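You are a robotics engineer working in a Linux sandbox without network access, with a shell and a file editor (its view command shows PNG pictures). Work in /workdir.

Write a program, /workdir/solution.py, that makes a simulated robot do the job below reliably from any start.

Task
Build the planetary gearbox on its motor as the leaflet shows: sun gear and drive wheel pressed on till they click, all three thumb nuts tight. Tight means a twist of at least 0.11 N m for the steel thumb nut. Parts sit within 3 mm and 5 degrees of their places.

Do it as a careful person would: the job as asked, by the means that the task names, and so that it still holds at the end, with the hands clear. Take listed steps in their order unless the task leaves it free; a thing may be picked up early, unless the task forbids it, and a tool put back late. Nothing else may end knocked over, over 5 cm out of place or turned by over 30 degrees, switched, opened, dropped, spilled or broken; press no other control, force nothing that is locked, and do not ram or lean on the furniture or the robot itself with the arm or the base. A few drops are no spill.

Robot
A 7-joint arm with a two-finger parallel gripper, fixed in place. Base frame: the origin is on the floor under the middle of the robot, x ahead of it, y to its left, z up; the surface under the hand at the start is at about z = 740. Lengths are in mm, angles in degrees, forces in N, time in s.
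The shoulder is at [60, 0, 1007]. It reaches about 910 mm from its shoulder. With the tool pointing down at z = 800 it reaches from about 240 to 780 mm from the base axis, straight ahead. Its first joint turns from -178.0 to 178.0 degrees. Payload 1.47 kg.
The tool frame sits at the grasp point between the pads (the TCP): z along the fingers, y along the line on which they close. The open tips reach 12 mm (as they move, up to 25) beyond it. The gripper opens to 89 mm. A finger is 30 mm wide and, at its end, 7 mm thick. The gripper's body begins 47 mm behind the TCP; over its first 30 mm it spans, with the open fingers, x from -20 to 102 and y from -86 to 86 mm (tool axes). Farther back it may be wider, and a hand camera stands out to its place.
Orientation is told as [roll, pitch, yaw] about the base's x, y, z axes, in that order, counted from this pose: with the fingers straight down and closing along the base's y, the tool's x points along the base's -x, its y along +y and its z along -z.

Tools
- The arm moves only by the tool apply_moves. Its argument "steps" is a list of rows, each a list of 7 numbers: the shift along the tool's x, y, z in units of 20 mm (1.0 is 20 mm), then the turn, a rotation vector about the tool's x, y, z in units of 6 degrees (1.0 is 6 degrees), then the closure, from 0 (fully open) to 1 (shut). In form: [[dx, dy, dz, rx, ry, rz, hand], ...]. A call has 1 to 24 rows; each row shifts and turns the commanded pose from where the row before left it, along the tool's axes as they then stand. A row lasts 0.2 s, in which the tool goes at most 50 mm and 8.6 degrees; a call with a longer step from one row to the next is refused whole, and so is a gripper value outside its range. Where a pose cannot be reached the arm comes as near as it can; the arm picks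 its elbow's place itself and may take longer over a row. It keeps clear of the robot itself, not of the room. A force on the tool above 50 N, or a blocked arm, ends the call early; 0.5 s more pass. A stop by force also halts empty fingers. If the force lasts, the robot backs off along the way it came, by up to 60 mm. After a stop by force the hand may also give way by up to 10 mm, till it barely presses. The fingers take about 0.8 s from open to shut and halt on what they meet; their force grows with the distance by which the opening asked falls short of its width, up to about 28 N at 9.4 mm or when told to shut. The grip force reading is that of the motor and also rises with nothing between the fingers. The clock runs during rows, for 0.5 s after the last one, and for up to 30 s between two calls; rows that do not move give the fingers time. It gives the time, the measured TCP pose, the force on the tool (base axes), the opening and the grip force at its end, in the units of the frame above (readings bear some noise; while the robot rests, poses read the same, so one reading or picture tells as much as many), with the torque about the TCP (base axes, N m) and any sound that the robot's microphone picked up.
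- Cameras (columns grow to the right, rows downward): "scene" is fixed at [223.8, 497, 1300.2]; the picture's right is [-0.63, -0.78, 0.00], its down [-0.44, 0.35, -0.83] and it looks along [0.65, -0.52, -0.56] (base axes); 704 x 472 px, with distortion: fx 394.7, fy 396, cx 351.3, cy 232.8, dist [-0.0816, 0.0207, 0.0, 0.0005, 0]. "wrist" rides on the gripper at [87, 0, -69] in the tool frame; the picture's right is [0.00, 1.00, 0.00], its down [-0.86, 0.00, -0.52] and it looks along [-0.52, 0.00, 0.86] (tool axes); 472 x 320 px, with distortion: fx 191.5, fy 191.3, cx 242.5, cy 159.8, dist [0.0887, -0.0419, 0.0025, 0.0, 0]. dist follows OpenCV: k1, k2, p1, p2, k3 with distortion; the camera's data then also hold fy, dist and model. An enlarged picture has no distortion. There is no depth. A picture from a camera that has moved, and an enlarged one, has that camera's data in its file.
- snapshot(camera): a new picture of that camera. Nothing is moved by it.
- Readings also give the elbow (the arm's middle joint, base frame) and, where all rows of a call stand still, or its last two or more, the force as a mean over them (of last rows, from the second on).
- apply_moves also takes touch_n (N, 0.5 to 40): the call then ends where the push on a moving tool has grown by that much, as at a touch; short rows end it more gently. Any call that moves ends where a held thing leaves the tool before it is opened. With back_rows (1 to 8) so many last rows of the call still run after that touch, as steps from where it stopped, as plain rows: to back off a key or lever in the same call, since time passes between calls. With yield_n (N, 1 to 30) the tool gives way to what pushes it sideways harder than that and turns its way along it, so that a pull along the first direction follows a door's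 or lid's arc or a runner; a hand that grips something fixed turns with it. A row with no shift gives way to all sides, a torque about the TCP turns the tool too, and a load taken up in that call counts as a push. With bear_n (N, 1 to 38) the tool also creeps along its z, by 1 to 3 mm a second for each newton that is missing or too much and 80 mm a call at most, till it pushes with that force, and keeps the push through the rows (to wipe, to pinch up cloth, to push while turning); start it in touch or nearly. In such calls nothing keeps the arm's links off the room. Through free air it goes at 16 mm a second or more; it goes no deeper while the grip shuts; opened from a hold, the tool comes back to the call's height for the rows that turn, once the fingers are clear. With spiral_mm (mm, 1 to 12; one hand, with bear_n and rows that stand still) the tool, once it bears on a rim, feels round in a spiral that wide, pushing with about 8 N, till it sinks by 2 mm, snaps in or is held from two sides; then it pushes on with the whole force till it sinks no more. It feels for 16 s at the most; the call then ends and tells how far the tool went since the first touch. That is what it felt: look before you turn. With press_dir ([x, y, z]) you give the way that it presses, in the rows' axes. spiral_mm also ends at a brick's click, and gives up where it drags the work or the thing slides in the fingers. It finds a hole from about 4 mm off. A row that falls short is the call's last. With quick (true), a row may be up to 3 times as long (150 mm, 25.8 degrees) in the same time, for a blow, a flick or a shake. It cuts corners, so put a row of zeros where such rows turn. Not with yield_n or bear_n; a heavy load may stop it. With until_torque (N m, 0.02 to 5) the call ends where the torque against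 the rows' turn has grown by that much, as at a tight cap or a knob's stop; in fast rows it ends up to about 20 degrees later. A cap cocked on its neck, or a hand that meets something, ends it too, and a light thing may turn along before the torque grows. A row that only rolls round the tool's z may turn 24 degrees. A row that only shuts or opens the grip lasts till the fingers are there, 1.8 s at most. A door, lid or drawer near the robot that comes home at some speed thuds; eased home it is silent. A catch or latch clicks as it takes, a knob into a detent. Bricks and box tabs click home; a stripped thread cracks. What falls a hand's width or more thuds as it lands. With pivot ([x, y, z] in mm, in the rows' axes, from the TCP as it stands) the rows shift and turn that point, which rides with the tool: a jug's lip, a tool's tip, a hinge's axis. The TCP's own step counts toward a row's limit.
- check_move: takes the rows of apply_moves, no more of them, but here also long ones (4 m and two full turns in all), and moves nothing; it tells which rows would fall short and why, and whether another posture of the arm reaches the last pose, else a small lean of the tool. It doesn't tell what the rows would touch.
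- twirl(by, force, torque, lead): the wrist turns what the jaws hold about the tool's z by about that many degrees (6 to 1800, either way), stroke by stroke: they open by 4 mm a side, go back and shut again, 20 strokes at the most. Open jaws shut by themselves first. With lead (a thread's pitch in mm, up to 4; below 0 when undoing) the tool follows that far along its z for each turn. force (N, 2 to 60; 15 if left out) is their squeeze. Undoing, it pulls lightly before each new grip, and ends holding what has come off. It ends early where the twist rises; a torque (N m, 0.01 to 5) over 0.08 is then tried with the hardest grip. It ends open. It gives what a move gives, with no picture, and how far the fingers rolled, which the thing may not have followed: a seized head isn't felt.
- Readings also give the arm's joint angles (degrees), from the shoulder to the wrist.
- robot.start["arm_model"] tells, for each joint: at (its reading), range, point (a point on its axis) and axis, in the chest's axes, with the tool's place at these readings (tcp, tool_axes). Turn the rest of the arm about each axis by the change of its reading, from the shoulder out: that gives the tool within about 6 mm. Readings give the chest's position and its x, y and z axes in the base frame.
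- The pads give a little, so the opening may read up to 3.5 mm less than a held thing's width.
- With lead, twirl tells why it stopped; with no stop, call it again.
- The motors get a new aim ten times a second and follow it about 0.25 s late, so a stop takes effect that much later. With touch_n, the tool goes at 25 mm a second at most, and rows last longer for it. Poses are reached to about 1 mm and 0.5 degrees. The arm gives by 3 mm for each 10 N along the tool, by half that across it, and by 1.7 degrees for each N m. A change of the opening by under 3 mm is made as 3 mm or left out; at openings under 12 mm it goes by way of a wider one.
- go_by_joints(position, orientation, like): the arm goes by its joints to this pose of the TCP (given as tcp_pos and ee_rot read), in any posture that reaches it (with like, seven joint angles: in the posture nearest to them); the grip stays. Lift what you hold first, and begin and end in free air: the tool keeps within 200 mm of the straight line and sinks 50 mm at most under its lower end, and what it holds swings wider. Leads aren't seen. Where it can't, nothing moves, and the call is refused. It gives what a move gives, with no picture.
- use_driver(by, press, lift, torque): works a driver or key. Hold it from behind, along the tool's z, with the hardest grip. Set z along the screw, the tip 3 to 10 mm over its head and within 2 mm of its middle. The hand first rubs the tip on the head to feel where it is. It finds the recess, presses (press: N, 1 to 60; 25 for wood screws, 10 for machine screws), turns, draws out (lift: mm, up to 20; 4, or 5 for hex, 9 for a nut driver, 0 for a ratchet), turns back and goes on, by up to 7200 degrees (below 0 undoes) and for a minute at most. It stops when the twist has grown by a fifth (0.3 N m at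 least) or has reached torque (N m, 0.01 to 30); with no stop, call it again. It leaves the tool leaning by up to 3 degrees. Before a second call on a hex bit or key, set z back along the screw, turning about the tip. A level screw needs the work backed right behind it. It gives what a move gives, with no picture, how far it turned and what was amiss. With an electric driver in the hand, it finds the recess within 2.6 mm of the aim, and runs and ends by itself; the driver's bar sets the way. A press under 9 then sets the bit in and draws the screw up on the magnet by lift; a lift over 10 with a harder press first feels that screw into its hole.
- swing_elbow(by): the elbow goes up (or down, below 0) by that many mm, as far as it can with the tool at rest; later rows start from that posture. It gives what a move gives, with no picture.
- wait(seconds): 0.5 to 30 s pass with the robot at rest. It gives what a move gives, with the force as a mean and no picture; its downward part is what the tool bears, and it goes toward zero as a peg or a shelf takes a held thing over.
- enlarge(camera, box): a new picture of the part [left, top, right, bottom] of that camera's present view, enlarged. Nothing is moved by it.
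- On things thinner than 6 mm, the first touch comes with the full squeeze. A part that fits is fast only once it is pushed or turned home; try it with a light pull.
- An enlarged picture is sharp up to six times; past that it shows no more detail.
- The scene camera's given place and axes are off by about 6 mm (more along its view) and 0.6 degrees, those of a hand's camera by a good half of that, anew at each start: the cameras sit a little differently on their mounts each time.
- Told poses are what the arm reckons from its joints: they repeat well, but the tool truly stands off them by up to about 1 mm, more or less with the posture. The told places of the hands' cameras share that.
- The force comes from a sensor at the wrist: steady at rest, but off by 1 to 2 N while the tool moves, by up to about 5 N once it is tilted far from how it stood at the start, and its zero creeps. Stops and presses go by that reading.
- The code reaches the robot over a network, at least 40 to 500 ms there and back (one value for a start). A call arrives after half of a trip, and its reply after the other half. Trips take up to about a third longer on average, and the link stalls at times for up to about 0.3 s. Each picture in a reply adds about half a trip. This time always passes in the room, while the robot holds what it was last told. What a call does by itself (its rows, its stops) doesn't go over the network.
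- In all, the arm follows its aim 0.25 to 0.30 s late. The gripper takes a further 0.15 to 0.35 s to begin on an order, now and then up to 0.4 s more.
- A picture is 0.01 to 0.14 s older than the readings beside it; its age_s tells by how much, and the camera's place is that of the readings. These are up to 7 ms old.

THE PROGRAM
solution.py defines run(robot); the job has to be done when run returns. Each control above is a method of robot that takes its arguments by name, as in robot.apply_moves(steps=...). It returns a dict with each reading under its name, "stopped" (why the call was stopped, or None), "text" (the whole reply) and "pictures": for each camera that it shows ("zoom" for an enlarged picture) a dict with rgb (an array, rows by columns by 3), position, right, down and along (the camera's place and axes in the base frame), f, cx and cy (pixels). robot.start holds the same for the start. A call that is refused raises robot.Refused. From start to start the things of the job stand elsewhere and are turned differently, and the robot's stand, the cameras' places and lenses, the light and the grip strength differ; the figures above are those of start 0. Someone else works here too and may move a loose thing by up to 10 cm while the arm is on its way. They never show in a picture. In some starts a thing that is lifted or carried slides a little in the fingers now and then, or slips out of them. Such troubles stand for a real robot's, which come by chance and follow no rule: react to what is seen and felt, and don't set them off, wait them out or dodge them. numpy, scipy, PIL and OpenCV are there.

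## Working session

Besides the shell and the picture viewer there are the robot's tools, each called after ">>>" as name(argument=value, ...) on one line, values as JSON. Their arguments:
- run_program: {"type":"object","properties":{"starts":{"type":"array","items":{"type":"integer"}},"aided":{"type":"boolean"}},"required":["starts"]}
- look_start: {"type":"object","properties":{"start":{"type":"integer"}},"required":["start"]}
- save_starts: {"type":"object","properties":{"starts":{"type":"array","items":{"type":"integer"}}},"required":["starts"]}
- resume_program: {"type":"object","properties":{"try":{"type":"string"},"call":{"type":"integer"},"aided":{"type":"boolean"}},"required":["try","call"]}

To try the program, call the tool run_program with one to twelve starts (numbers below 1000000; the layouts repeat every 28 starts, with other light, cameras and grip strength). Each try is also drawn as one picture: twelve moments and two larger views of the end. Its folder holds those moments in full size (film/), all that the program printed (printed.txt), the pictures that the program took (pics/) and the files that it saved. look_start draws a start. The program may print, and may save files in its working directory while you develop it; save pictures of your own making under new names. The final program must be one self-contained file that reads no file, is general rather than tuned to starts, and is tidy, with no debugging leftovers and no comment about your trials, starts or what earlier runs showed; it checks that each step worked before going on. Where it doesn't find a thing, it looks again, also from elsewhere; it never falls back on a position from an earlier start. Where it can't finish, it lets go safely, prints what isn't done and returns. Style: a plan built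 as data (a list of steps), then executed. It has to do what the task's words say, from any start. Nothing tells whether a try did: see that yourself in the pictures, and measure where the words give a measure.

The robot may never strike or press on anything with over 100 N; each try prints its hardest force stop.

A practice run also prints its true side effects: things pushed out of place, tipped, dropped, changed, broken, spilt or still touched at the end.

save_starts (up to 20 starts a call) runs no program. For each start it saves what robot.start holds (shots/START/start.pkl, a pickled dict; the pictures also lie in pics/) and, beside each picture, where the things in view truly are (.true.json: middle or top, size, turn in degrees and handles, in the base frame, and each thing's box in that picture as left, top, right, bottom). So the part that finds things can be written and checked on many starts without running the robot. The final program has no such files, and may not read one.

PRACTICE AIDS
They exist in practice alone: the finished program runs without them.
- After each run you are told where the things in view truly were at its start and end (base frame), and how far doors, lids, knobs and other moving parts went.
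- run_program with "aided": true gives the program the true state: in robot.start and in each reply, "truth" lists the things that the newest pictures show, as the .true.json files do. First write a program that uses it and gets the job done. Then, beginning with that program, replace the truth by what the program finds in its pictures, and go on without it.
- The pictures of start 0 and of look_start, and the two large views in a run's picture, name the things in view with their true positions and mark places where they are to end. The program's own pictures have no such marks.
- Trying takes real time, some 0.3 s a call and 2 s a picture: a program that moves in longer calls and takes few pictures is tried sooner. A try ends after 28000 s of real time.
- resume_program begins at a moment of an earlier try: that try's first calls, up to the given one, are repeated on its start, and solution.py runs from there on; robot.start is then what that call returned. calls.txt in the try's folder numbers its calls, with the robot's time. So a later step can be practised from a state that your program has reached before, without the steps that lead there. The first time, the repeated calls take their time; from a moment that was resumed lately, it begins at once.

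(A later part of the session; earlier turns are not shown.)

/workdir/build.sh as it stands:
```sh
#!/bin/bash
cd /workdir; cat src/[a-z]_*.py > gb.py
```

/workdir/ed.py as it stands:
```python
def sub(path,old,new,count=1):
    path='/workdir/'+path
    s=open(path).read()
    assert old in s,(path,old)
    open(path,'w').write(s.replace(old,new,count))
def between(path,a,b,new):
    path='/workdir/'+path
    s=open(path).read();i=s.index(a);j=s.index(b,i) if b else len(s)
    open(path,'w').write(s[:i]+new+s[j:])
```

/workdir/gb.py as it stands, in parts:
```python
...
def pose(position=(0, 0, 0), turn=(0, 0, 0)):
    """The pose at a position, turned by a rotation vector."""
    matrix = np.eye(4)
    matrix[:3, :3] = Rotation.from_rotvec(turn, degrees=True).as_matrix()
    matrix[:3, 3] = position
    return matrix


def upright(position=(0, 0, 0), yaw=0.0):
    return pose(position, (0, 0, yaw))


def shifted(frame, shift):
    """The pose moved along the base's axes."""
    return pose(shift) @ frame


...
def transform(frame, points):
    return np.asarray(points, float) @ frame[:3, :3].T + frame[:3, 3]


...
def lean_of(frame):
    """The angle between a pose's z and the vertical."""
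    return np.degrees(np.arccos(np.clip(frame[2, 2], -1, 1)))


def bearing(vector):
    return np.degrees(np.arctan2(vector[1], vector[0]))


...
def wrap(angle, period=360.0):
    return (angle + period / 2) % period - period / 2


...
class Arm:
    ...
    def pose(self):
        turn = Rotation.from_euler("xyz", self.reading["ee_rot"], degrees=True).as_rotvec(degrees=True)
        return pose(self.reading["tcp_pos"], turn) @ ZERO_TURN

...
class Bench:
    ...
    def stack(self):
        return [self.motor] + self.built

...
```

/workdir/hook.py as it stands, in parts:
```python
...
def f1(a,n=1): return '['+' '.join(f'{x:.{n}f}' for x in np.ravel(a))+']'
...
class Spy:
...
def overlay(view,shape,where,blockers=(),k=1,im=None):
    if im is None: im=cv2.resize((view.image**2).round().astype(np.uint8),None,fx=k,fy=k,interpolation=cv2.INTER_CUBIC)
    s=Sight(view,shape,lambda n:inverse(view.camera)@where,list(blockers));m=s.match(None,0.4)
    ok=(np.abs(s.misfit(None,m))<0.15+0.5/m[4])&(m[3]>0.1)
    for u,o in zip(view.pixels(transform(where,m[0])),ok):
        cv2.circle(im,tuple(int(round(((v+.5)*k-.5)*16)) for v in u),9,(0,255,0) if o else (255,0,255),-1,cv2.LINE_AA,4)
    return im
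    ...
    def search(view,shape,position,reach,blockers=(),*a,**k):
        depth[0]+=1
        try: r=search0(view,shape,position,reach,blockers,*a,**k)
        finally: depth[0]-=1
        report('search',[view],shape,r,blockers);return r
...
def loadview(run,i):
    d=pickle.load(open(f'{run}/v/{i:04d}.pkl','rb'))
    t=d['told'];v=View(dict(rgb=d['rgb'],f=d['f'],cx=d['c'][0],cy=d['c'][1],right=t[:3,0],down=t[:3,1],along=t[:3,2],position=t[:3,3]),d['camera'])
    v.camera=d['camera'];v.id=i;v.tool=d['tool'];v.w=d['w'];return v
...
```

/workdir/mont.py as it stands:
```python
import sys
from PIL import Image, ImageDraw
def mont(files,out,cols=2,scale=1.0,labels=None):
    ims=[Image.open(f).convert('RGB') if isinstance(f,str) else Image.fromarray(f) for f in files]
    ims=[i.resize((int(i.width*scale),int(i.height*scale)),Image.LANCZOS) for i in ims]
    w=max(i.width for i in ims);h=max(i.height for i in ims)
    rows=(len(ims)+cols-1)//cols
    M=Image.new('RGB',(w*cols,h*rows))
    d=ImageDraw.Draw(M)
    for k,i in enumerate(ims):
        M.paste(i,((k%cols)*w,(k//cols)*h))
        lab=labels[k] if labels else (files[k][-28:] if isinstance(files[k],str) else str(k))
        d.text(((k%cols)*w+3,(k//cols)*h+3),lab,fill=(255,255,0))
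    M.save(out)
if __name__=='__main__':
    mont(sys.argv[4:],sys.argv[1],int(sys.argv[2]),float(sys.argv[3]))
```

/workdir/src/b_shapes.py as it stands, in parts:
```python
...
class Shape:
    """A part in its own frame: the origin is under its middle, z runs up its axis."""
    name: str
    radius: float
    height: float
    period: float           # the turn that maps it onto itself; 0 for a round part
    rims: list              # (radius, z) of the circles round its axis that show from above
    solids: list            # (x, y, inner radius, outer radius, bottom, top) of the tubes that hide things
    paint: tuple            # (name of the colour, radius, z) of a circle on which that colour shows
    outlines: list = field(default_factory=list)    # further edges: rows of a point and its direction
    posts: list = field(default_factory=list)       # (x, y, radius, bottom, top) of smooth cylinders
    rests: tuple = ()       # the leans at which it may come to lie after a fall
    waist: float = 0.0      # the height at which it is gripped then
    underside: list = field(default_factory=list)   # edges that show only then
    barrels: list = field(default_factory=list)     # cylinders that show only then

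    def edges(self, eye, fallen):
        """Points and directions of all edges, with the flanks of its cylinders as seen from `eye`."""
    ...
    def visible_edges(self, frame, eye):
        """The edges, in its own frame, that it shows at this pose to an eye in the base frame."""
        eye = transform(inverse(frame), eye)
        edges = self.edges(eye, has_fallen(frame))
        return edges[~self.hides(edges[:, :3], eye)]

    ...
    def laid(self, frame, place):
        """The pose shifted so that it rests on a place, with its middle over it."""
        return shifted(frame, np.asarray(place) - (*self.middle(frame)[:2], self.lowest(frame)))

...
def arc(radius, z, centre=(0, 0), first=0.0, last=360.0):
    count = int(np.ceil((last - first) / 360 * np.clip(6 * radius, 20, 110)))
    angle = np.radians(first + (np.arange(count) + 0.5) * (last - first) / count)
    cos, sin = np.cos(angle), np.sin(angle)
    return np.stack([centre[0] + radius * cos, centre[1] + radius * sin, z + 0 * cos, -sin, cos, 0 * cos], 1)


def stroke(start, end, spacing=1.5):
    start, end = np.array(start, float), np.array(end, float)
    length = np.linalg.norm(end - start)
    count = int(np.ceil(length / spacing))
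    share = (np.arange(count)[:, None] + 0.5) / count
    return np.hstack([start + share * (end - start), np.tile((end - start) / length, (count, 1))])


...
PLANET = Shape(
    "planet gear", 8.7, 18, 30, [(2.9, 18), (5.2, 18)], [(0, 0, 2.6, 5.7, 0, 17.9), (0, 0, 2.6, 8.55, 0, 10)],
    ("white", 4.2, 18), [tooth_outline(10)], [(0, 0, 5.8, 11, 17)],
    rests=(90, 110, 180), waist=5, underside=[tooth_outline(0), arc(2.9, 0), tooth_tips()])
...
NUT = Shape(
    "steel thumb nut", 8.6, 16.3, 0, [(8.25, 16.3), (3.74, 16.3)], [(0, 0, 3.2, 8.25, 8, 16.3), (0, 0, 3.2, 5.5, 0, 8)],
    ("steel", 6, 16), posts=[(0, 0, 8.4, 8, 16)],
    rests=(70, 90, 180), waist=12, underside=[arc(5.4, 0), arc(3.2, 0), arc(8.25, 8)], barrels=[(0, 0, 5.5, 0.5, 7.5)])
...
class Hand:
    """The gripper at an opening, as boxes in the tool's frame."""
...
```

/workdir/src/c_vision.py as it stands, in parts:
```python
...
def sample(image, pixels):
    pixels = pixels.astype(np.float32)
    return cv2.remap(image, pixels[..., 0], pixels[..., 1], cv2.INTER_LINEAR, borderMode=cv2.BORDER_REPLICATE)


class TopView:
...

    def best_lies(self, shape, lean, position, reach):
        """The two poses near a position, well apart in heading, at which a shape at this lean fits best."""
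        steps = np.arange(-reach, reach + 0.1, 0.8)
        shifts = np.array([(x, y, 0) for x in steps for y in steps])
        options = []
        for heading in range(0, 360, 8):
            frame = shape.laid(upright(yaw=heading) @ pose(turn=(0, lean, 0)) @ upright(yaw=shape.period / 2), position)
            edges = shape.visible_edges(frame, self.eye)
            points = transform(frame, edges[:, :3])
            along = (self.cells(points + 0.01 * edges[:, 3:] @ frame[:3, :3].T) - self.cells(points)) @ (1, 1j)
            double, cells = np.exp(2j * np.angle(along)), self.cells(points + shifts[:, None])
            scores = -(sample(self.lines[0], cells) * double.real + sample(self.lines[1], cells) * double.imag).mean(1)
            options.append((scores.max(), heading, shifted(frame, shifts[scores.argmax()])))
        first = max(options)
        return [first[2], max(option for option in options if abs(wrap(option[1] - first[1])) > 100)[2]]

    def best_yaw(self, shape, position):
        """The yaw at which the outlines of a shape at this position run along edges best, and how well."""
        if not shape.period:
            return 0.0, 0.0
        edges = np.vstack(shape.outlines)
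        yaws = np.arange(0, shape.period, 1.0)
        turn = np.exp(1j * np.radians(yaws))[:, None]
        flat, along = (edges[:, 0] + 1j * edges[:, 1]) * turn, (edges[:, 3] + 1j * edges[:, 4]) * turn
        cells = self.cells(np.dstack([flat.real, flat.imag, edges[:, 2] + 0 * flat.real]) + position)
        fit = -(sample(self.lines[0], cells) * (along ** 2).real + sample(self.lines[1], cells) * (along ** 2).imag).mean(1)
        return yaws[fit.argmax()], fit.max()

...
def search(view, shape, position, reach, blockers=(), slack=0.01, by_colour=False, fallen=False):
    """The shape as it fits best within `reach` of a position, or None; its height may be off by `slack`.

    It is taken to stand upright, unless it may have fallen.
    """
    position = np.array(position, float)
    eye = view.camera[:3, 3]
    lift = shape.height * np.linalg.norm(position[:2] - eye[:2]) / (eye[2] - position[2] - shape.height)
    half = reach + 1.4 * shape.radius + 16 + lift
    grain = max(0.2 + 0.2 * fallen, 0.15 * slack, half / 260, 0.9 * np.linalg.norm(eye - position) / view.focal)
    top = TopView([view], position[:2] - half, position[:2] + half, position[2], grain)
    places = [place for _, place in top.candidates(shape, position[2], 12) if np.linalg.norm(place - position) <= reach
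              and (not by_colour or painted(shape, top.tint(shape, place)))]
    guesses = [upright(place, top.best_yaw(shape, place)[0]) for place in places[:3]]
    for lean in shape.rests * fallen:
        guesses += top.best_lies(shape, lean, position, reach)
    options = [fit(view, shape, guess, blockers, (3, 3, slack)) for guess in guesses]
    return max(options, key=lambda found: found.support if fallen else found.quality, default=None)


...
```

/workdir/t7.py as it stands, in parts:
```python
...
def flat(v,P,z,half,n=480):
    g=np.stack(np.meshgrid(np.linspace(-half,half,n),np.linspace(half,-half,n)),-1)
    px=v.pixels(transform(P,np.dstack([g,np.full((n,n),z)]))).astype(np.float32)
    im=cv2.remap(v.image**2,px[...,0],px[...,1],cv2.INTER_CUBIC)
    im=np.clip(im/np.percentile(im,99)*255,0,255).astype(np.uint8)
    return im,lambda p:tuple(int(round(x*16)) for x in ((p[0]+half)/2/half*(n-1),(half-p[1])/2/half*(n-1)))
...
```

```bash
cd /workdir && cat hook.py resume.py topple.py dev_topple.py ed.py t3.py
```

```text
"""Dev-only logging around gb."""
import gb, pickle, time, json, numpy as np, cv2, sys, os
from gb import *
LOG=[];N=[0];T0=time.time()
def f1(a,n=1): return '['+' '.join(f'{x:.{n}f}' for x in np.ravel(a))+']'
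STD=('stopped','text','clock','tcp_pos','ee_rot','ft_force','wrist_torque','gripper_width','grasp_force','joint angles','elbow',"joints allow a turn about the tool's z of",'chest position','chest axes','truth','pictures','mean force')
class Spy:
    def __init__(s,robot): s.r=robot;s.start=robot.start;s.Refused=robot.Refused;s.n=0;s.truth=None;s.log=open('log.txt','w',buffering=1)
    def __getattr__(s,name):
        def call(**kw):
            s.n+=1
            try: r=getattr(s.r,name)(**kw)
            except s.r.Refused as e: say(f'#{s.n} {name} REFUSED {e}');raise
            if r.get('truth'): s.truth=r['truth']
            if 'tcp_pos' in r:
                k={a:b for a,b in kw.items() if a not in('steps','position','orientation','like')}
                ex={a:b for a,b in r.items() if a not in STD and not a.startswith('stop')}
                say(f"#{s.n} t{r['clock']:.0f} {name.replace('apply_moves','mv')}{len(kw.get('steps',[])) or ''} {k or ''} P{f1(r['tcp_pos'])} R{f1(r['ee_rot'])} F{f1(r.get('mean force',r['ft_force']))} T{f1(r['wrist_torque'],2)} w{r['gripper_width']} g{r['grasp_force']} J3 {r['joint angles'][2]:.0f} {'STOP '+r['stopped'].replace('the force on the tool changed by as much as was asked','touch').split('; the commanded')[0].replace('stopped in ','') if r['stopped'] else ''} {ex or ''}")
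            elif name=='check_move': say(f"#{s.n} check {r['text']}")
            return r
        return call
SPY=[None];RAW={}
def say(*a): print(*a,file=SPY[0].log if SPY[0] else sys.stdout)
def overlay(view,shape,where,blockers=(),k=1,im=None):
    if im is None: im=cv2.resize((view.image**2).round().astype(np.uint8),None,fx=k,fy=k,interpolation=cv2.INTER_CUBIC)
    s=Sight(view,shape,lambda n:inverse(view.camera)@where,list(blockers));m=s.match(None,0.4)
    ok=(np.abs(s.misfit(None,m))<0.15+0.5/m[4])&(m[3]>0.1)
    for u,o in zip(view.pixels(transform(where,m[0])),ok):
        cv2.circle(im,tuple(int(round(((v+.5)*k-.5)*16)) for v in u),9,(0,255,0) if o else (255,0,255),-1,cv2.LINE_AA,4)
    return im
def spy(robot,pictures=True):
    s=SPY[0]=Spy(robot);os.makedirs('v',exist_ok=True)
    enl=Camera.enlarge
    def enlarge(self,box):
        v=enl(self,box);v.id=s.n;self.last=v
        if pictures: pickle.dump(dict(rgb=(v.image**2).round().astype(np.uint8),told=v.told,camera=v.camera,f=v.focal,c=v.centre,tool=self.tool_at(v.told),aim=self.arm.aim,w=self.arm.opening),open(f'v/{s.n:04d}.pkl','wb'))
        return v
    Camera.enlarge=enlarge
    fit0=RAW['fit']=gb.fit;search0=gb.search;depth=[0]
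    def report(tag,views,shape,r,blockers,guess=None):
        if r is None: say(f'   {tag} {shape.name} v{[v.id for v in views]} none');return
        say(f'   {tag} {shape.name} v{[v.id for v in views]} {f1(r.pose[:3,3],2)} yaw {yaw_of(r.pose):.1f} lean {lean_of(r.pose):.0f} q {r.quality:.2f} s {r.support:.0f}'+('' if guess is None else f' d{f1(r.pose[:3,3]-guess[:3,3],2)} {wrap(yaw_of(r.pose)-yaw_of(guess)):.1f}'))
        LOG.append(dict(tag=tag,ids=[v.id for v in views],shape=shape.name,pose=r.pose,q=r.quality,blockers=[(b.name if isinstance(b,Shape) else b.opening,w) for b,w in blockers]))
        pickle.dump(LOG,open('fits.pkl','wb'))
    def fit(view,shape,guess,blockers=(),*a,**k):
        r=fit0(view,shape,guess,blockers,*a,**k)
        if not depth[0]: report('fit',[view],shape,r,blockers,guess)
        return r
    def search(view,shape,position,reach,blockers=(),*a,**k):
        depth[0]+=1
        try: r=search0(view,shape,position,reach,blockers,*a,**k)
        finally: depth[0]-=1
        report('search',[view],shape,r,blockers);return r
    gb.fit=fit;gb.search=search
    return s
def loadview(run,i):
    d=pickle.load(open(f'{run}/v/{i:04d}.pkl','rb'))
    t=d['told'];v=View(dict(rgb=d['rgb'],f=d['f'],cx=d['c'][0],cy=d['c'][1],right=t[:3,0],down=t[:3,1],along=t[:3,2],position=t[:3,3]),d['camera'])
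    v.camera=d['camera'];v.id=i;v.tool=d['tool'];v.w=d['w'];return v
def layout(start):
    th={}
    for s in (start%28,):
        for c in['scene','wrist']:
            for t in json.load(open(f'/workdir/shots/{s}/pics/000_{c}.true.json'))['things']: th[(t['name'],tuple(t['centre']))]=t
    return list(th.values())

def checkpoint(B,k):
    r=B.arm.robot;B.arm.robot=B.camera.robot=None
    for t in B.bench.things+B.bench.built: t.view=None
    last=getattr(B.camera,'last',None);B.camera.last=None
    if B.held: B.held.view=None
    rd=B.arm.reading;B.arm.reading={a:b for a,b in rd.items() if a!='pictures'};B.camera.lens=dict(B.camera.lens)
    pickle.dump(B,open(f'ck_{k}.pkl','wb'));B.arm.robot=B.camera.robot=r
    say(f'=== CHECKPOINT {k} after call {r.n}')
def restore(robot,path,n=0):
    B=pickle.load(open(path,'rb'));B.arm.robot=B.camera.robot=robot;robot.n=n
    S={s.name:s for s in KINDS};b=B.bench
    for t in b.things+b.built+[B.held]*bool(B.held): t.shape=S[t.shape.name]
    b.wanted=[MOTOR]+[st.shape for st in PLAN[len(b.built):]]
    b.falls={S[s.name]:p for s,p in getattr(b,'falls',{}).items()};b.mirages=getattr(b,'mirages',[])
    return B
def evidence(robot,name=None,cams=('scene','wrist')):
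    for c in cams:
        r=robot.snapshot(camera=c)
        say('TRUTH',c,[(t['name'],t['centre'],t['yaw'],t['tilt']) for t in r.get('truth',[]) if (name is None or t['name'].endswith(name))])
def truth_near(shape,mid):
    tr=[t for t in (SPY[0].truth or []) if t['name'].endswith(shape.name) and np.linalg.norm(np.array(t['centre'])-mid)<40]
    return min(tr,key=lambda t:np.linalg.norm(np.array(t['centre'])-mid),default=None)
def wrapm(cls,name,after=None,before=None):
    f=getattr(cls,name)
    def g(self,*a,**k):
        if before: before(self,*a,**k)
        r=f(self,*a,**k)
        if after: after(self,r,*a,**k)
        return r
    setattr(cls,name,g)
def both(*a): say(*a);print(*a)
def watch():
    def held(self,q,standing=None):
        h=self.held;mid=h.shape.middle(self.arm.pose@h.pose);t=truth_near(h.shape,mid)
        say('GRIP' if standing else 'HELD',h.shape.name,f1(h.pose[:3,3],2),'q %.2f'%q,*(('true',f1(np.array(t['centre'])-mid),'tilt',t['tilt']) if t else ()))
    wrapm(Builder,'look_at_held',held)
    def drop(self,step):
        u=self.arm.pose;both('DROP',step.shape.name,'from motor %.0f z %.0f'%(apart(u,self.bench.motor.pose),u[2,3]-740));evidence(self.arm.robot,step.shape.name,('scene',))
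    wrapm(Builder,'after_drop',before=drop)
    wrapm(Builder,'lower',lambda s,r,step,seat:say('GAP',step.shape.name,'%.2f'%r))
    wrapm(Builder,'push',lambda s,r,step,seat,force=0:say('PUSH',step.shape.name,force,'%.2f'%r,s.arm.clicked))
    wrapm(Builder,'has_slid',lambda s,r:r and both('SLID',s.held.shape.name))
    wrapm(Builder,'take_back',before=lambda s,step,w:both('TAKEBACK',step.shape.name))
    wrapm(Builder,'shows_home',lambda s,r,step,seat:say('SHOWS',step.shape.name,r))
    wrapm(Builder,'take',lambda s,r,part,g:r or both('MISSED',part.shape.name))
    def conf(s,r,part,place):
        t=truth_near(part.shape,part.middle)
        say('CONFIRM',part.shape.name,r,part in s.bench.things,f1(part.middle),'lean %.0f to %.0f'%(lean_of(part.pose),bearing(part.pose[:2,2])),*(('true',t['centre'],t['tilt'],t['yaw']) if t else ()))
    wrapm(Builder,'confirm',conf)
    wrapm(Builder,'choose_grasp',lambda s,g,step,part:say('GRASP',part.shape.name,g.direct,'tilt %.0f swing %.0f wrist %.0f'%(tilt_of(part.pose@g.holding),g.swing,s.arm.wrist_turn(part.pose@g.holding))))
    def down(s,r,swing=0):
        if swing: both('TURNED',s.bench.things[-1].shape.name,'%.0f'%swing)
    wrapm(Builder,'set_down',down)
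import sys
run,k=sys.argv[1],int(sys.argv[2]);last=int(sys.argv[3]) if len(sys.argv)>3 else 13
n=[int(l.split()[-1]) for l in open(f'/workdir/runs/{run}/log.txt') if l.startswith(f'=== CHECKPOINT {k} ')][0]
s=open('/workdir/dev_run.py').read()
s=s.replace("B=Builder(robot,PLAN)",f"B=hook.restore(robot,'/workdir/runs/{run}/ck_{k}.pkl',{n})").replace("B.prepare()","pass").replace("enumerate(PLAN)",f"list(enumerate(PLAN))[{k}:{last}]")
open('/workdir/solution.py','w').write(s);print(run,n)
import sys
tests=sys.argv[1]
s=open('/workdir/dev_topple.py').read().replace('@TESTS@',tests)
if len(sys.argv)>2:
    run=sys.argv[2];n=[int(l.split()[-1]) for l in open(f'/workdir/runs/{run}/log.txt') if l.startswith('=== CHECKPOINT 0 ')][0]
    s=s.replace('@BUILD@',f"B=hook.restore(robot,'/workdir/runs/{run}/ck_0.pkl',{n})");print(run,n)
else: s=s.replace('@BUILD@',"B=Builder(robot,PLAN);B.prepare();hook.checkpoint(B,0)")
open('/workdir/solution.py','w').write(s)
import sys; sys.path.insert(0,'/workdir')
import gb,hook,traceback
from gb import *
from hook import say,f1,both
TESTS=@TESTS@
def run(robot):
    robot=hook.spy(robot);hook.watch()
    @BUILD@
    arm=B.arm;b=B.bench;cam=B.camera
    b.built=[Found(CARRIER,B.seat_of(PLAN[0])),Found(SUN,B.seat_of(PLAN[1]))]
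    b.built+=[Found(RING,B.seat_of(PLAN[5]))];b.built+=[Found(COVER,B.seat_of(PLAN[7]))]
    for n,(k,tilt,h) in enumerate(TESTS):
        st=PLAN[k]
        try:
            say('TEST',n,st.shape.name)
            for attempt in range(3):
                try: B.fetch(st);break
                except Dropped: B.after_drop(st)
            spot=b.free_spots(arm.pose[:3,3])[0]
            tool=tool_pose(spot,arm.azimuth(spot)+(n%3-1)*50,tilt);tool=raised(tool,b.table+h-B.lowest(tool))
            try: B.carry(tool)
            except Dropped: pass
            arm.grip(st.grip.width+8,rest=4)
            c0=robot.n
            B.after_drop(st)
            t=[t for t in robot.truth if t['name'].endswith(st.shape.name)]
            others=[p for p in b.of_kind(st.shape)]
            p=min(others,key=lambda p:np.linalg.norm(p.middle-spot),default=None)
            both('FOUND',p and (f1(p.middle,0),'lean %.0f q %.2f'%(lean_of(p.pose),p.quality)),'true',min(((np.linalg.norm(np.array(x['centre'])-spot),x['centre'],x['tilt']) for x in t),default=[0])[1:])
            if p: p.quality+=1
            for attempt in range(3):
                try: B.fetch(st);break
                except Dropped: B.after_drop(st)
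            both('HELD AGAIN after',robot.n-c0,'calls')
            try: B.set_down()
            except Dropped: B.after_drop(st)
        except Exception as e:
            both('TROUBLE',repr(e)[:100]);say(traceback.format_exc());hook.evidence(robot,st.shape.name)
            if B.held: B.let_go(60,60)
def sub(path,old,new,count=1):
    path='/workdir/'+path
    s=open(path).read()
    assert old in s,(path,old)
    open(path,'w').write(s.replace(old,new,count))
def between(path,a,b,new):
    path='/workdir/'+path
    s=open(path).read();i=s.index(a);j=s.index(b,i) if b else len(s)
    open(path,'w').write(s[:i]+new+s[j:])
import sys,pickle,numpy as np
from hook import *
from mont import mont
run=sys.argv[1]; k=float(sys.argv[2]); ids=[int(a) for a in sys.argv[3:]]
F=pickle.load(open(run+'/fits.pkl','rb'));S={s.name:s for s in KINDS}
ims=[];lab=[]
for i in ids:
    fs=[f for f in F if f['ids']==[abs(i)]]
    v=loadview(run,abs(i))
    if fs and i>0:
        f=max(fs,key=lambda f:f['q'])
        bl=[(S[b] if isinstance(b,str) else Hand(b),w) for b,w in f['blockers']]
        ims.append(overlay(v,S.get(f['shape']) or getattr(gb,'GEARS'),f['pose'],bl,k=k));lab.append(f"{i} {f['shape']} {f['q']:.2f}")
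    else:
        ims.append(cv2.resize((v.image**2).astype(np.uint8),None,fx=k,fy=k,interpolation=cv2.INTER_CUBIC));lab.append(str(i))
mont(ims,'tmp/o.png',cols=3 if k<1.3 else 2,labels=lab)
```

```bash
cd /workdir && python3 - <<'E'
from ed import *
between('src/b_shapes.py','NUT = Shape(','WHEEL = Shape(','''NUT = Shape(
    "steel thumb nut", 8.6, 16.3, 0, [(8.25, 16.3), (3.74, 16.3)], [(0, 0, 3.2, 8.25, 6, 16.3), (0, 0, 3.2, 5, 0, 6)],
    ("steel", 6, 16), posts=[(0, 0, 8.4, 6.5, 16)],
    rests=(70, 90, 180), waist=11, underside=[arc(5, 0), arc(3.2, 0), arc(8.25, 6)], barrels=[(0, 0, 5, 0.5, 5.5)])
''')
E
./build.sh; grep -n "search\|CONFIRM\|TEST\|FOUND\|TURNED\|TRUTH" runs/017_start153/log.txt | cut -c1-200 | sed -n 1,90p
```

```text
1:TEST 0 steel thumb nut
5:   search steel thumb nut v[63] [596.19 51.94 740.22] yaw -0.0 lean 0 q 0.90 s 68
6:CONFIRM steel thumb nut True True [596.2 51.9 748.4] lean 0 to -111 true [597.0, 52.0, 748.0] 0 60.0
16:TRUTH scene [('steel thumb nut', [629.0, -148.0, 748.0], 179.0, 70), ('steel thumb nut', [570.0, 192.0, 748.0], 71.0, 0), ('steel thumb nut', [736.0, 32.0, 748.0], -153.0, 0)]
22:   search steel thumb nut v[83] [724.39 -112.67 740.79] yaw -0.0 lean 0 q 0.25 s -43
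23:   search steel thumb nut v[84] [705.97 -57.60 738.14] yaw 0.0 lean 0 q 0.33 s -28
24:   search steel thumb nut v[85] [680.31 49.37 740.03] yaw 0.0 lean 0 q 0.17 s -57
25:   search steel thumb nut v[86] [611.51 49.62 739.99] yaw 0.0 lean 0 q 0.18 s -55
26:   search steel thumb nut v[87] [610.94 131.79 740.33] yaw 0.0 lean 0 q 0.18 s -54
27:   search steel thumb nut v[88] [631.53 -155.67 745.39] yaw 115.0 lean 70 q 0.66 s 44
28:FOUND ('[628 -149 748]', 'lean 70 q 0.66') true ([629.0, -148.0, 748.0], 70)
32:   search steel thumb nut v[91] [632.52 -155.30 745.39] yaw 116.0 lean 70 q 0.78 s 64
33:CONFIRM steel thumb nut True True [629.2 -148.4 748.2] lean 70 to 116 true [629.0, -148.0, 748.0] 70 179.0
41:TURNED steel thumb nut 70
46:   search steel thumb nut v[102] [621.77 -135.18 740.22] yaw 0.0 lean 0 q 0.85 s 60
47:CONFIRM steel thumb nut True True [621.8 -135.2 748.4] lean 0 to 159 true [622.0, -135.0, 748.0] 0 20.0
57:TEST 1 steel thumb nut
60:   search steel thumb nut v[111] [620.19 -133.22 740.22] yaw 0.0 lean 0 q 0.93 s 74
61:CONFIRM steel thumb nut True True [620.2 -133.2 748.4] lean 0 to 160 true [620.0, -133.0, 748.0] 0 20.0
70:TRUTH scene [('steel thumb nut', [632.0, -136.0, 748.0], 48.0, 70), ('steel thumb nut', [570.0, 192.0, 748.0], 71.0, 0), ('steel thumb nut', [736.0, 32.0, 748.0], -153.0, 0)]
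74:   search steel thumb nut v[128] [723.25 -111.83 740.00] yaw 0.0 lean 0 q 0.34 s -28
75:   search steel thumb nut v[129] [705.69 -59.43 741.28] yaw -0.0 lean 0 q 0.32 s -31
76:   search steel thumb nut v[130] [680.06 49.55 739.72] yaw 0.0 lean 0 q 0.20 s -51
77:   search steel thumb nut v[131] [610.55 49.39 740.07] yaw -0.0 lean 0 q 0.19 s -52
78:   search steel thumb nut v[132] [613.82 127.46 739.65] yaw 0.0 lean 0 q 0.42 s -14
79:   search steel thumb nut v[133] [634.09 -123.66 748.47] yaw -99.7 lean 90 q 0.56 s 17
80:FOUND ('[633 -132 748]', 'lean 90 q 0.56') true ([632.0, -136.0, 748.0], 70)
85:   search steel thumb nut v[137] [639.40 -138.82 745.39] yaw 169.7 lean 70 q 0.58 s 22
86:CONFIRM steel thumb nut False True [631.9 -137.4 748.2] lean 70 to 170 true [632.0, -136.0, 748.0] 70 48.0
89:   search steel thumb nut v[139] [638.73 -137.96 745.39] yaw 169.4 lean 70 q 0.64 s 39
90:CONFIRM steel thumb nut True True [631.2 -136.6 748.2] lean 70 to 169 true [632.0, -136.0, 748.0] 70 48.0
98:TURNED steel thumb nut -70
103:   search steel thumb nut v[150] [646.15 -142.81 748.47] yaw 72.0 lean 90 q 0.00 s -125
104:CONFIRM steel thumb nut False False [632.7 -131.7 748.4] lean 0 to 0
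106:   search steel thumb nut v[158] [552.85 -138.95 737.17] yaw 0.0 lean 0 q 0.89 s 67
107:   search steel thumb nut v[159] [706.53 -57.84 738.55] yaw 0.0 lean 0 q 0.31 s -33
108:   search steel thumb nut v[160] [725.58 -112.60 738.96] yaw 0.0 lean 0 q 0.27 s -40
109:   search steel thumb nut v[161] [680.41 49.54 740.01] yaw -0.0 lean 0 q 0.18 s -54
110:   search steel thumb nut v[162] [612.01 49.80 739.79] yaw 0.0 lean 0 q 0.20 s -51
113:   search steel thumb nut v[164] [554.72 -138.88 740.22] yaw -0.0 lean 0 q 0.84 s 59
114:CONFIRM steel thumb nut True True [554.7 -138.9 748.4] lean 0 to 122 true [555.0, -139.0, 748.0] 0 30.0
124:TEST 2 planet gear
127:   search planet gear v[173] [508.64 140.54 740.22] yaw 20.9 lean 0 q 0.94 s 141
128:CONFIRM planet gear True True [508.6 140.5 749.2] lean 0 to -144 true [509.0, 141.0, 749.0] 0 81.0
137:TRUTH scene [('planet gear', [634.0, 325.0, 749.0], -127.0, 0), ('planet gear', [612.0, 307.0, 748.0], -173.0, 110), ('planet gear', [560.0, 145.0, 749.0], 142.0, 0)]
143:   search planet gear v[192] [568.99 192.62 740.34] yaw 29.7 lean 0 q 0.24 s -90
144:   search planet gear v[193] [733.28 33.94 740.18] yaw 29.9 lean 0 q 0.31 s -63
145:   search planet gear v[194] [571.63 261.58 758.12] yaw 157.0 lean 180 q 0.00 s -202
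146:   search planet gear v[195] [602.94 296.39 751.70] yaw 52.8 lean 110 q 0.16 s -162
147:   search planet gear v[196] [600.13 235.94 758.12] yaw 13.0 lean 180 q 0.00 s -201
148:   search planet gear v[197] [609.04 297.89 751.70] yaw -140.3 lean 110 q 0.69 s 84
149:FOUND ('[611 306 749]', 'lean 110 q 0.69') true ([612.0, 307.0, 748.0], 110)
152:   search planet gear v[199] [609.53 298.91 751.70] yaw -142.4 lean 110 q 0.75 s 103
153:CONFIRM planet gear True True [611.6 307.1 748.6] lean 110 to 76 true [612.0, 307.0, 748.0] 110 -173.0
160:TURNED planet gear 73
165:   search planet gear v[209] [593.82 268.01 751.70] yaw 170.6 lean 110 q 0.62 s 52
166:CONFIRM planet gear False True [601.2 272.1 748.6] lean 110 to 29 true [601.0, 272.0, 748.0] 111 133.0
169:   search planet gear v[211] [605.85 269.68 751.70] yaw -115.2 lean 110 q 0.42 s -45
170:CONFIRM planet gear False False [601.2 272.1 748.6] lean 110 to 29 true [601.0, 272.0, 748.0] 111 133.0
172:   search planet gear v[219] [568.90 192.63 739.06] yaw 22.5 lean 0 q 0.28 s -75
173:   search planet gear v[220] [592.67 267.49 751.70] yaw 169.2 lean 110 q 0.60 s 49
176:   search planet gear v[222] [597.56 275.52 748.77] yaw 29.4 lean 90 q 0.42 s -38
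177:CONFIRM planet gear False False [600.2 271.4 748.6] lean 110 to 27 true [601.0, 272.0, 748.0] 111 133.0
179:   search planet gear v[230] [569.25 192.55 740.12] yaw 28.5 lean 0 q 0.22 s -95
180:   search planet gear v[231] [592.94 267.44 751.70] yaw 169.3 lean 110 q 0.61 s 54
181:   search planet gear v[232] [592.91 267.54 751.70] yaw 168.8 lean 110 q 0.63 s 59
182:   search planet gear v[233] [599.14 276.19 748.77] yaw -149.1 lean 90 q 0.47 s -18
185:   search planet gear v[235] [571.87 264.92 751.70] yaw 173.4 lean 110 q 0.12 s -14
186:CONFIRM planet gear False False [594.5 283.9 748.8] lean 90 to 121 true [601.0, 272.0, 748.0] 111 133.0
188:   search planet gear v[243] [569.51 192.40 740.80] yaw 27.8 lean 0 q 0.29 s -70
189:   search planet gear v[244] [592.61 267.58 751.70] yaw 169.4 lean 110 q 0.63 s 63
190:   search planet gear v[245] [592.52 267.81 751.70] yaw 167.8 lean 110 q 0.58 s 38
191:   search planet gear v[246] [599.06 276.20 748.77] yaw -145.8 lean 90 q 0.27 s -131
192:   search planet gear v[247] [612.18 315.40 758.12] yaw 20.9 lean 180 q 0.00 s -196
193:   search planet gear v[248] [544.12 295.30 758.12] yaw 125.0 lean 180 q 0.00 s -201
194:   search planet gear v[249] [619.15 320.82 751.70] yaw -83.4 lean 110 q 0.07 s -195
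195:   search planet gear v[250] [559.28 207.29 758.12] yaw 109.2 lean 180 q 0.06 s -175
196:   search planet gear v[251] [532.13 290.49 758.12] yaw -131.0 lean 180 q 0.00 s -200
199:   search planet gear v[253] [559.95 144.75 740.22] yaw 21.6 lean 0 q 0.93 s 138
200:CONFIRM planet gear True True [559.9 144.7 749.2] lean 0 to -151 true [560.0, 145.0, 749.0] 0 142.0
210:TEST 3 drive wheel
213:   search drive wheel v[262] [661.70 -21.34 740.23] yaw -0.0 lean 0 q 0.94 s 79
214:CONFIRM drive wheel True True [661.7 -21.3 748.7] lean 0 to 98 true [662.0, -21.0, 749.0] 0 108.0
223:TRUTH scene [('filament drive wheel', [658.0, -84.0, 749.0], 54.0, 0)]
229:   search drive wheel v[281] [656.78 -84.67 740.63] yaw -0.0 lean 0 q 0.84 s 57
230:FOUND ('[657 -85 749]', 'lean 0 q 0.84') true ([658.0, -84.0, 749.0], 0)
233:   search drive wheel v[283] [657.65 -84.69 740.22] yaw -0.0 lean 0 q 0.93 s 79
234:CONFIRM drive wheel True True [657.7 -84.7 748.7] lean 0 to 26 true [658.0, -84.0, 749.0] 0 54.0
```

```bash
cd /workdir && python3 t3.py runs/017_start153 1.0 199 209 211 220 222 244
```

```text
(no output)
```

View /workdir/tmp/o.png

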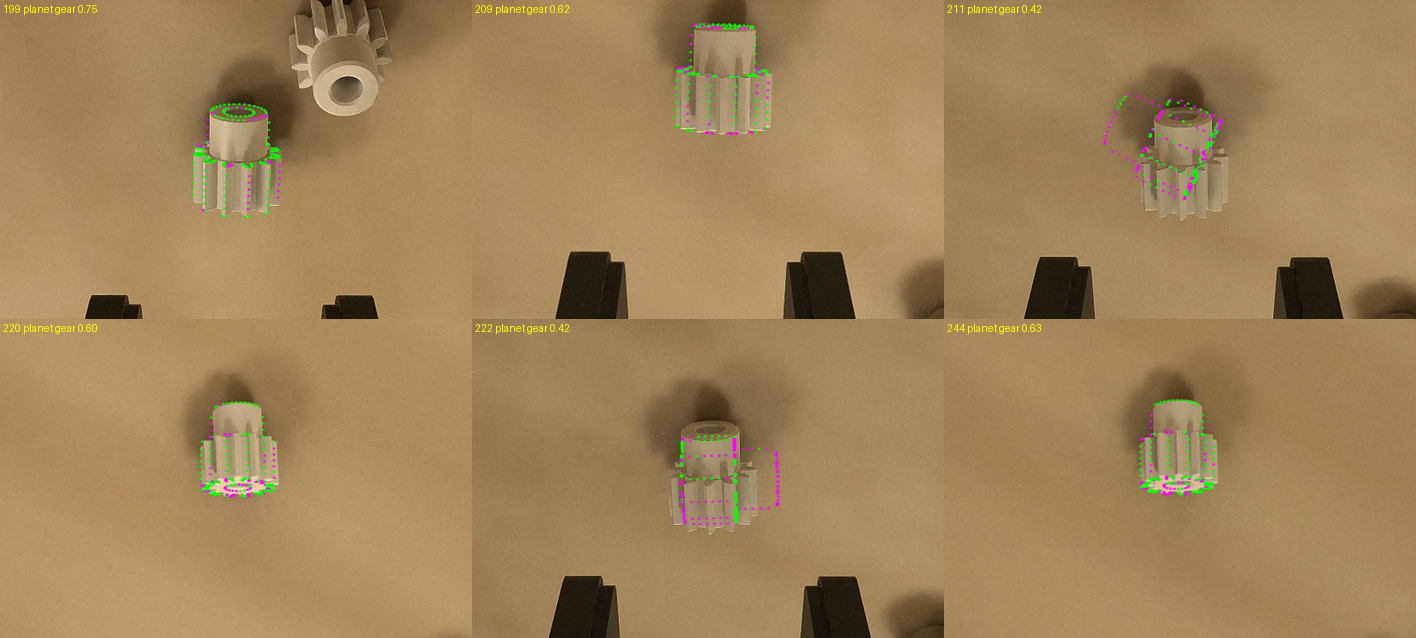

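```bash
cd /workdir && python3 - <<'E'
from ed import *
# edge directions carry the length that each point stands for
sub('src/b_shapes.py','''    cos, sin = np.cos(angle), np.sin(angle)
    return np.stack([centre[0] + radius * cos, centre[1] + radius * sin, z + 0 * cos, -sin, cos, 0 * cos], 1)''','''    cos, sin, length = np.cos(angle), np.sin(angle), radius * np.radians(last - first) / count
    return np.stack([centre[0] + radius * cos, centre[1] + radius * sin, z + 0 * cos, -length * sin, length * cos, 0 * cos], 1)''')
sub('src/b_shapes.py','''    length = np.linalg.norm(end - start)
    count = int(np.ceil(length / spacing))
''','''    count = int(np.ceil(np.linalg.norm(end - start) / spacing))
''')
sub('src/b_shapes.py','np.tile((end - start) / length, (count, 1))','np.tile((end - start) / count, (count, 1))')
sub('src/b_shapes.py','# further edges: rows of a point and its direction','# further edges, as rows of a point and the piece of edge round it')
sub('src/c_vision.py','''        flat, along = (edges[:, 0] + 1j * edges[:, 1]) * turn, (edges[:, 3] + 1j * edges[:, 4]) * turn
        cells = self.cells(np.dstack([flat.real, flat.imag, edges[:, 2] + 0 * flat.real]) + position)
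        fit = -(sample(self.lines[0], cells) * (along ** 2).real + sample(self.lines[1], cells) * (along ** 2).imag).mean(1)
''','''        flat, along = edges[:, :2] @ (1, 1j) * turn, edges[:, 3:5] @ (1, 1j) * turn
        fit = self.alignment(self.cells(np.dstack([flat.real, flat.imag, edges[:, 2] + 0 * flat.real]) + position), along).mean(1)
''')
between('src/c_vision.py','    def best_lies(','    def best_yaw(','''    def alignment(self, cells, along):
        """How well edges run through these cells in these directions, which are given as complex numbers."""
        double = np.exp(2j * np.angle(along))
        return -(sample(self.lines[0], cells) * double.real + sample(self.lines[1], cells) * double.imag)

    def best_lies(self, shape, position, reach):
        """The poses near a position, well apart in heading or in lean, at which a fallen shape fits best."""
        steps = np.arange(-reach, reach + 0.1, 0.8)
        shifts = np.array([(x, y, 0) for x in steps for y in steps])
        options = []
        for lean, spin in product(shape.rests, {0, shape.period / 2}):
            for heading in range(0, 360 if lean < 180 else shape.period or 1, 8):
                frame = shape.laid(upright(yaw=heading) @ pose(turn=(0, lean, 0)) @ upright(yaw=spin), position)
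                edges = shape.visible_edges(frame, self.eye)
                points = transform(frame, edges[:, :3])
                along = (self.cells(points + edges[:, 3:] @ frame[:3, :3].T) - self.cells(points)) @ (1, 1j)
                scores = (self.alignment(self.cells(points + shifts[:, None]), along) - 0.25) @ np.abs(along)
                options.append((scores.max(), lean, heading, shifted(frame, shifts[scores.argmax()])))
        best = []
        for _, lean, heading, frame in sorted(options, key=lambda option: -option[0]):
            if len(best) < 5 and all(lean != other or abs(wrap(heading - way)) > 30 for other, way, _ in best):
                best.append((lean, heading, frame))
        return [frame for _, _, frame in best]

''')
sub('src/c_vision.py','''    for lean in shape.rests * fallen:
        guesses += top.best_lies(shape, lean, position, reach)
''','''    guesses += top.best_lies(shape, position, reach) if fallen else []
''')
E
./build.sh
cat > t10.py <<'E'
import sys,time
from hook import *
from mont import mont
run='runs/017_start153'
T=[(88,NUT,(629,-148)),(91,NUT,(629,-148)),(102,NUT,(622,-135)),(133,NUT,(632,-136)),(137,NUT,(632,-136)),(139,NUT,(632,-136)),(158,NUT,(555,-139)),(197,PLANET,(612,307)),(199,PLANET,(612,307)),(209,PLANET,(601,272)),(211,PLANET,(601,272)),(220,PLANET,(601,272)),(222,PLANET,(601,272)),(233,PLANET,(601,272)),(244,PLANET,(601,272)),(253,PLANET,(560,145)),(192,PLANET,(570,192)),(83,NUT,(724,-112)),(84,NUT,(706,-58))]
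ims=[];lab=[]
for i,sh,p in T:
    v=loadview(run,i);t0=time.time()
    r=search(v,sh,(p[0]+2,p[1]-3,740.2),12,[(Hand(v.w),v.tool)],fallen=True)
    print(i,sh.name,f1(r.middle-(*p,748)),'lean %.0f to %.0f q %.2f s %.0f  %.1fs'%(lean_of(r.pose),bearing(r.pose[:2,2]),r.quality,r.support,time.time()-t0))
    ims.append(overlay(v,sh,r.pose,k=1));lab.append(f'{i} {r.quality:.2f}')
sel=[int(a) for a in sys.argv[1:]]
if sel: mont([im for im,t in zip(ims,T) if t[0] in sel],'tmp/o.png',cols=3,labels=[l for l,t in zip(lab,T) if t[0] in sel])
E
python3 t10.py 91 133 137 211 222 233
```

```text
88 steel thumb nut [-0.6 -0.7 0.7] lean 70 to 116 q 0.63 s 35  1.0s
91 steel thumb nut [-0.1 0.3 0.7] lean 70 to 116 q 0.83 s 76  0.8s
102 steel thumb nut [-0.2 -0.2 0.3] lean 0 to 167 q 0.88 s 66  1.0s
133 steel thumb nut [-0.8 -0.5 0.7] lean 70 to 170 q 0.61 s 30  1.0s
137 steel thumb nut [-0.1 -1.4 0.7] lean 70 to 170 q 0.63 s 34  1.0s
139 steel thumb nut [-0.8 -0.5 0.7] lean 70 to 170 q 0.61 s 30  1.0s
158 steel thumb nut [-1.0 0.1 0.3] lean 0 to 168 q 0.87 s 65  1.0s
197 planet gear [-1.2 -0.8 0.6] lean 110 to 78 q 0.69 s 83  3.4s
199 planet gear [-0.5 0.1 0.6] lean 110 to 76 q 0.78 s 116  2.4s
209 planet gear [0.4 -0.5 0.6] lean 110 to 30 q 0.59 s 39  3.0s
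211 planet gear [0.5 -0.5 0.6] lean 110 to 27 q 0.66 s 68  2.9s
220 planet gear [-0.5 -0.8 0.6] lean 110 to 31 q 0.65 s 73  3.6s
222 planet gear [1.5 -1.7 0.6] lean 110 to 33 q 0.52 s 7  2.7s
233 planet gear [-0.3 -1.0 0.6] lean 110 to 32 q 0.64 s 68  3.5s
244 planet gear [-0.6 -0.8 0.6] lean 110 to 32 q 0.66 s 79  3.7s
253 planet gear [-0.1 -0.3 1.2] lean 0 to -152 q 0.93 s 138  3.7s
192 planet gear [-1.6 -1.9 1.2] lean 0 to -109 q 0.27 s -81  4.3s
83 steel thumb nut [-0.5 0.3 0.4] lean 0 to -101 q 0.31 s -33  1.1s
84 steel thumb nut [-0.5 -0.3 0.3] lean 0 to 33 q 0.30 s -35  1.1s
```

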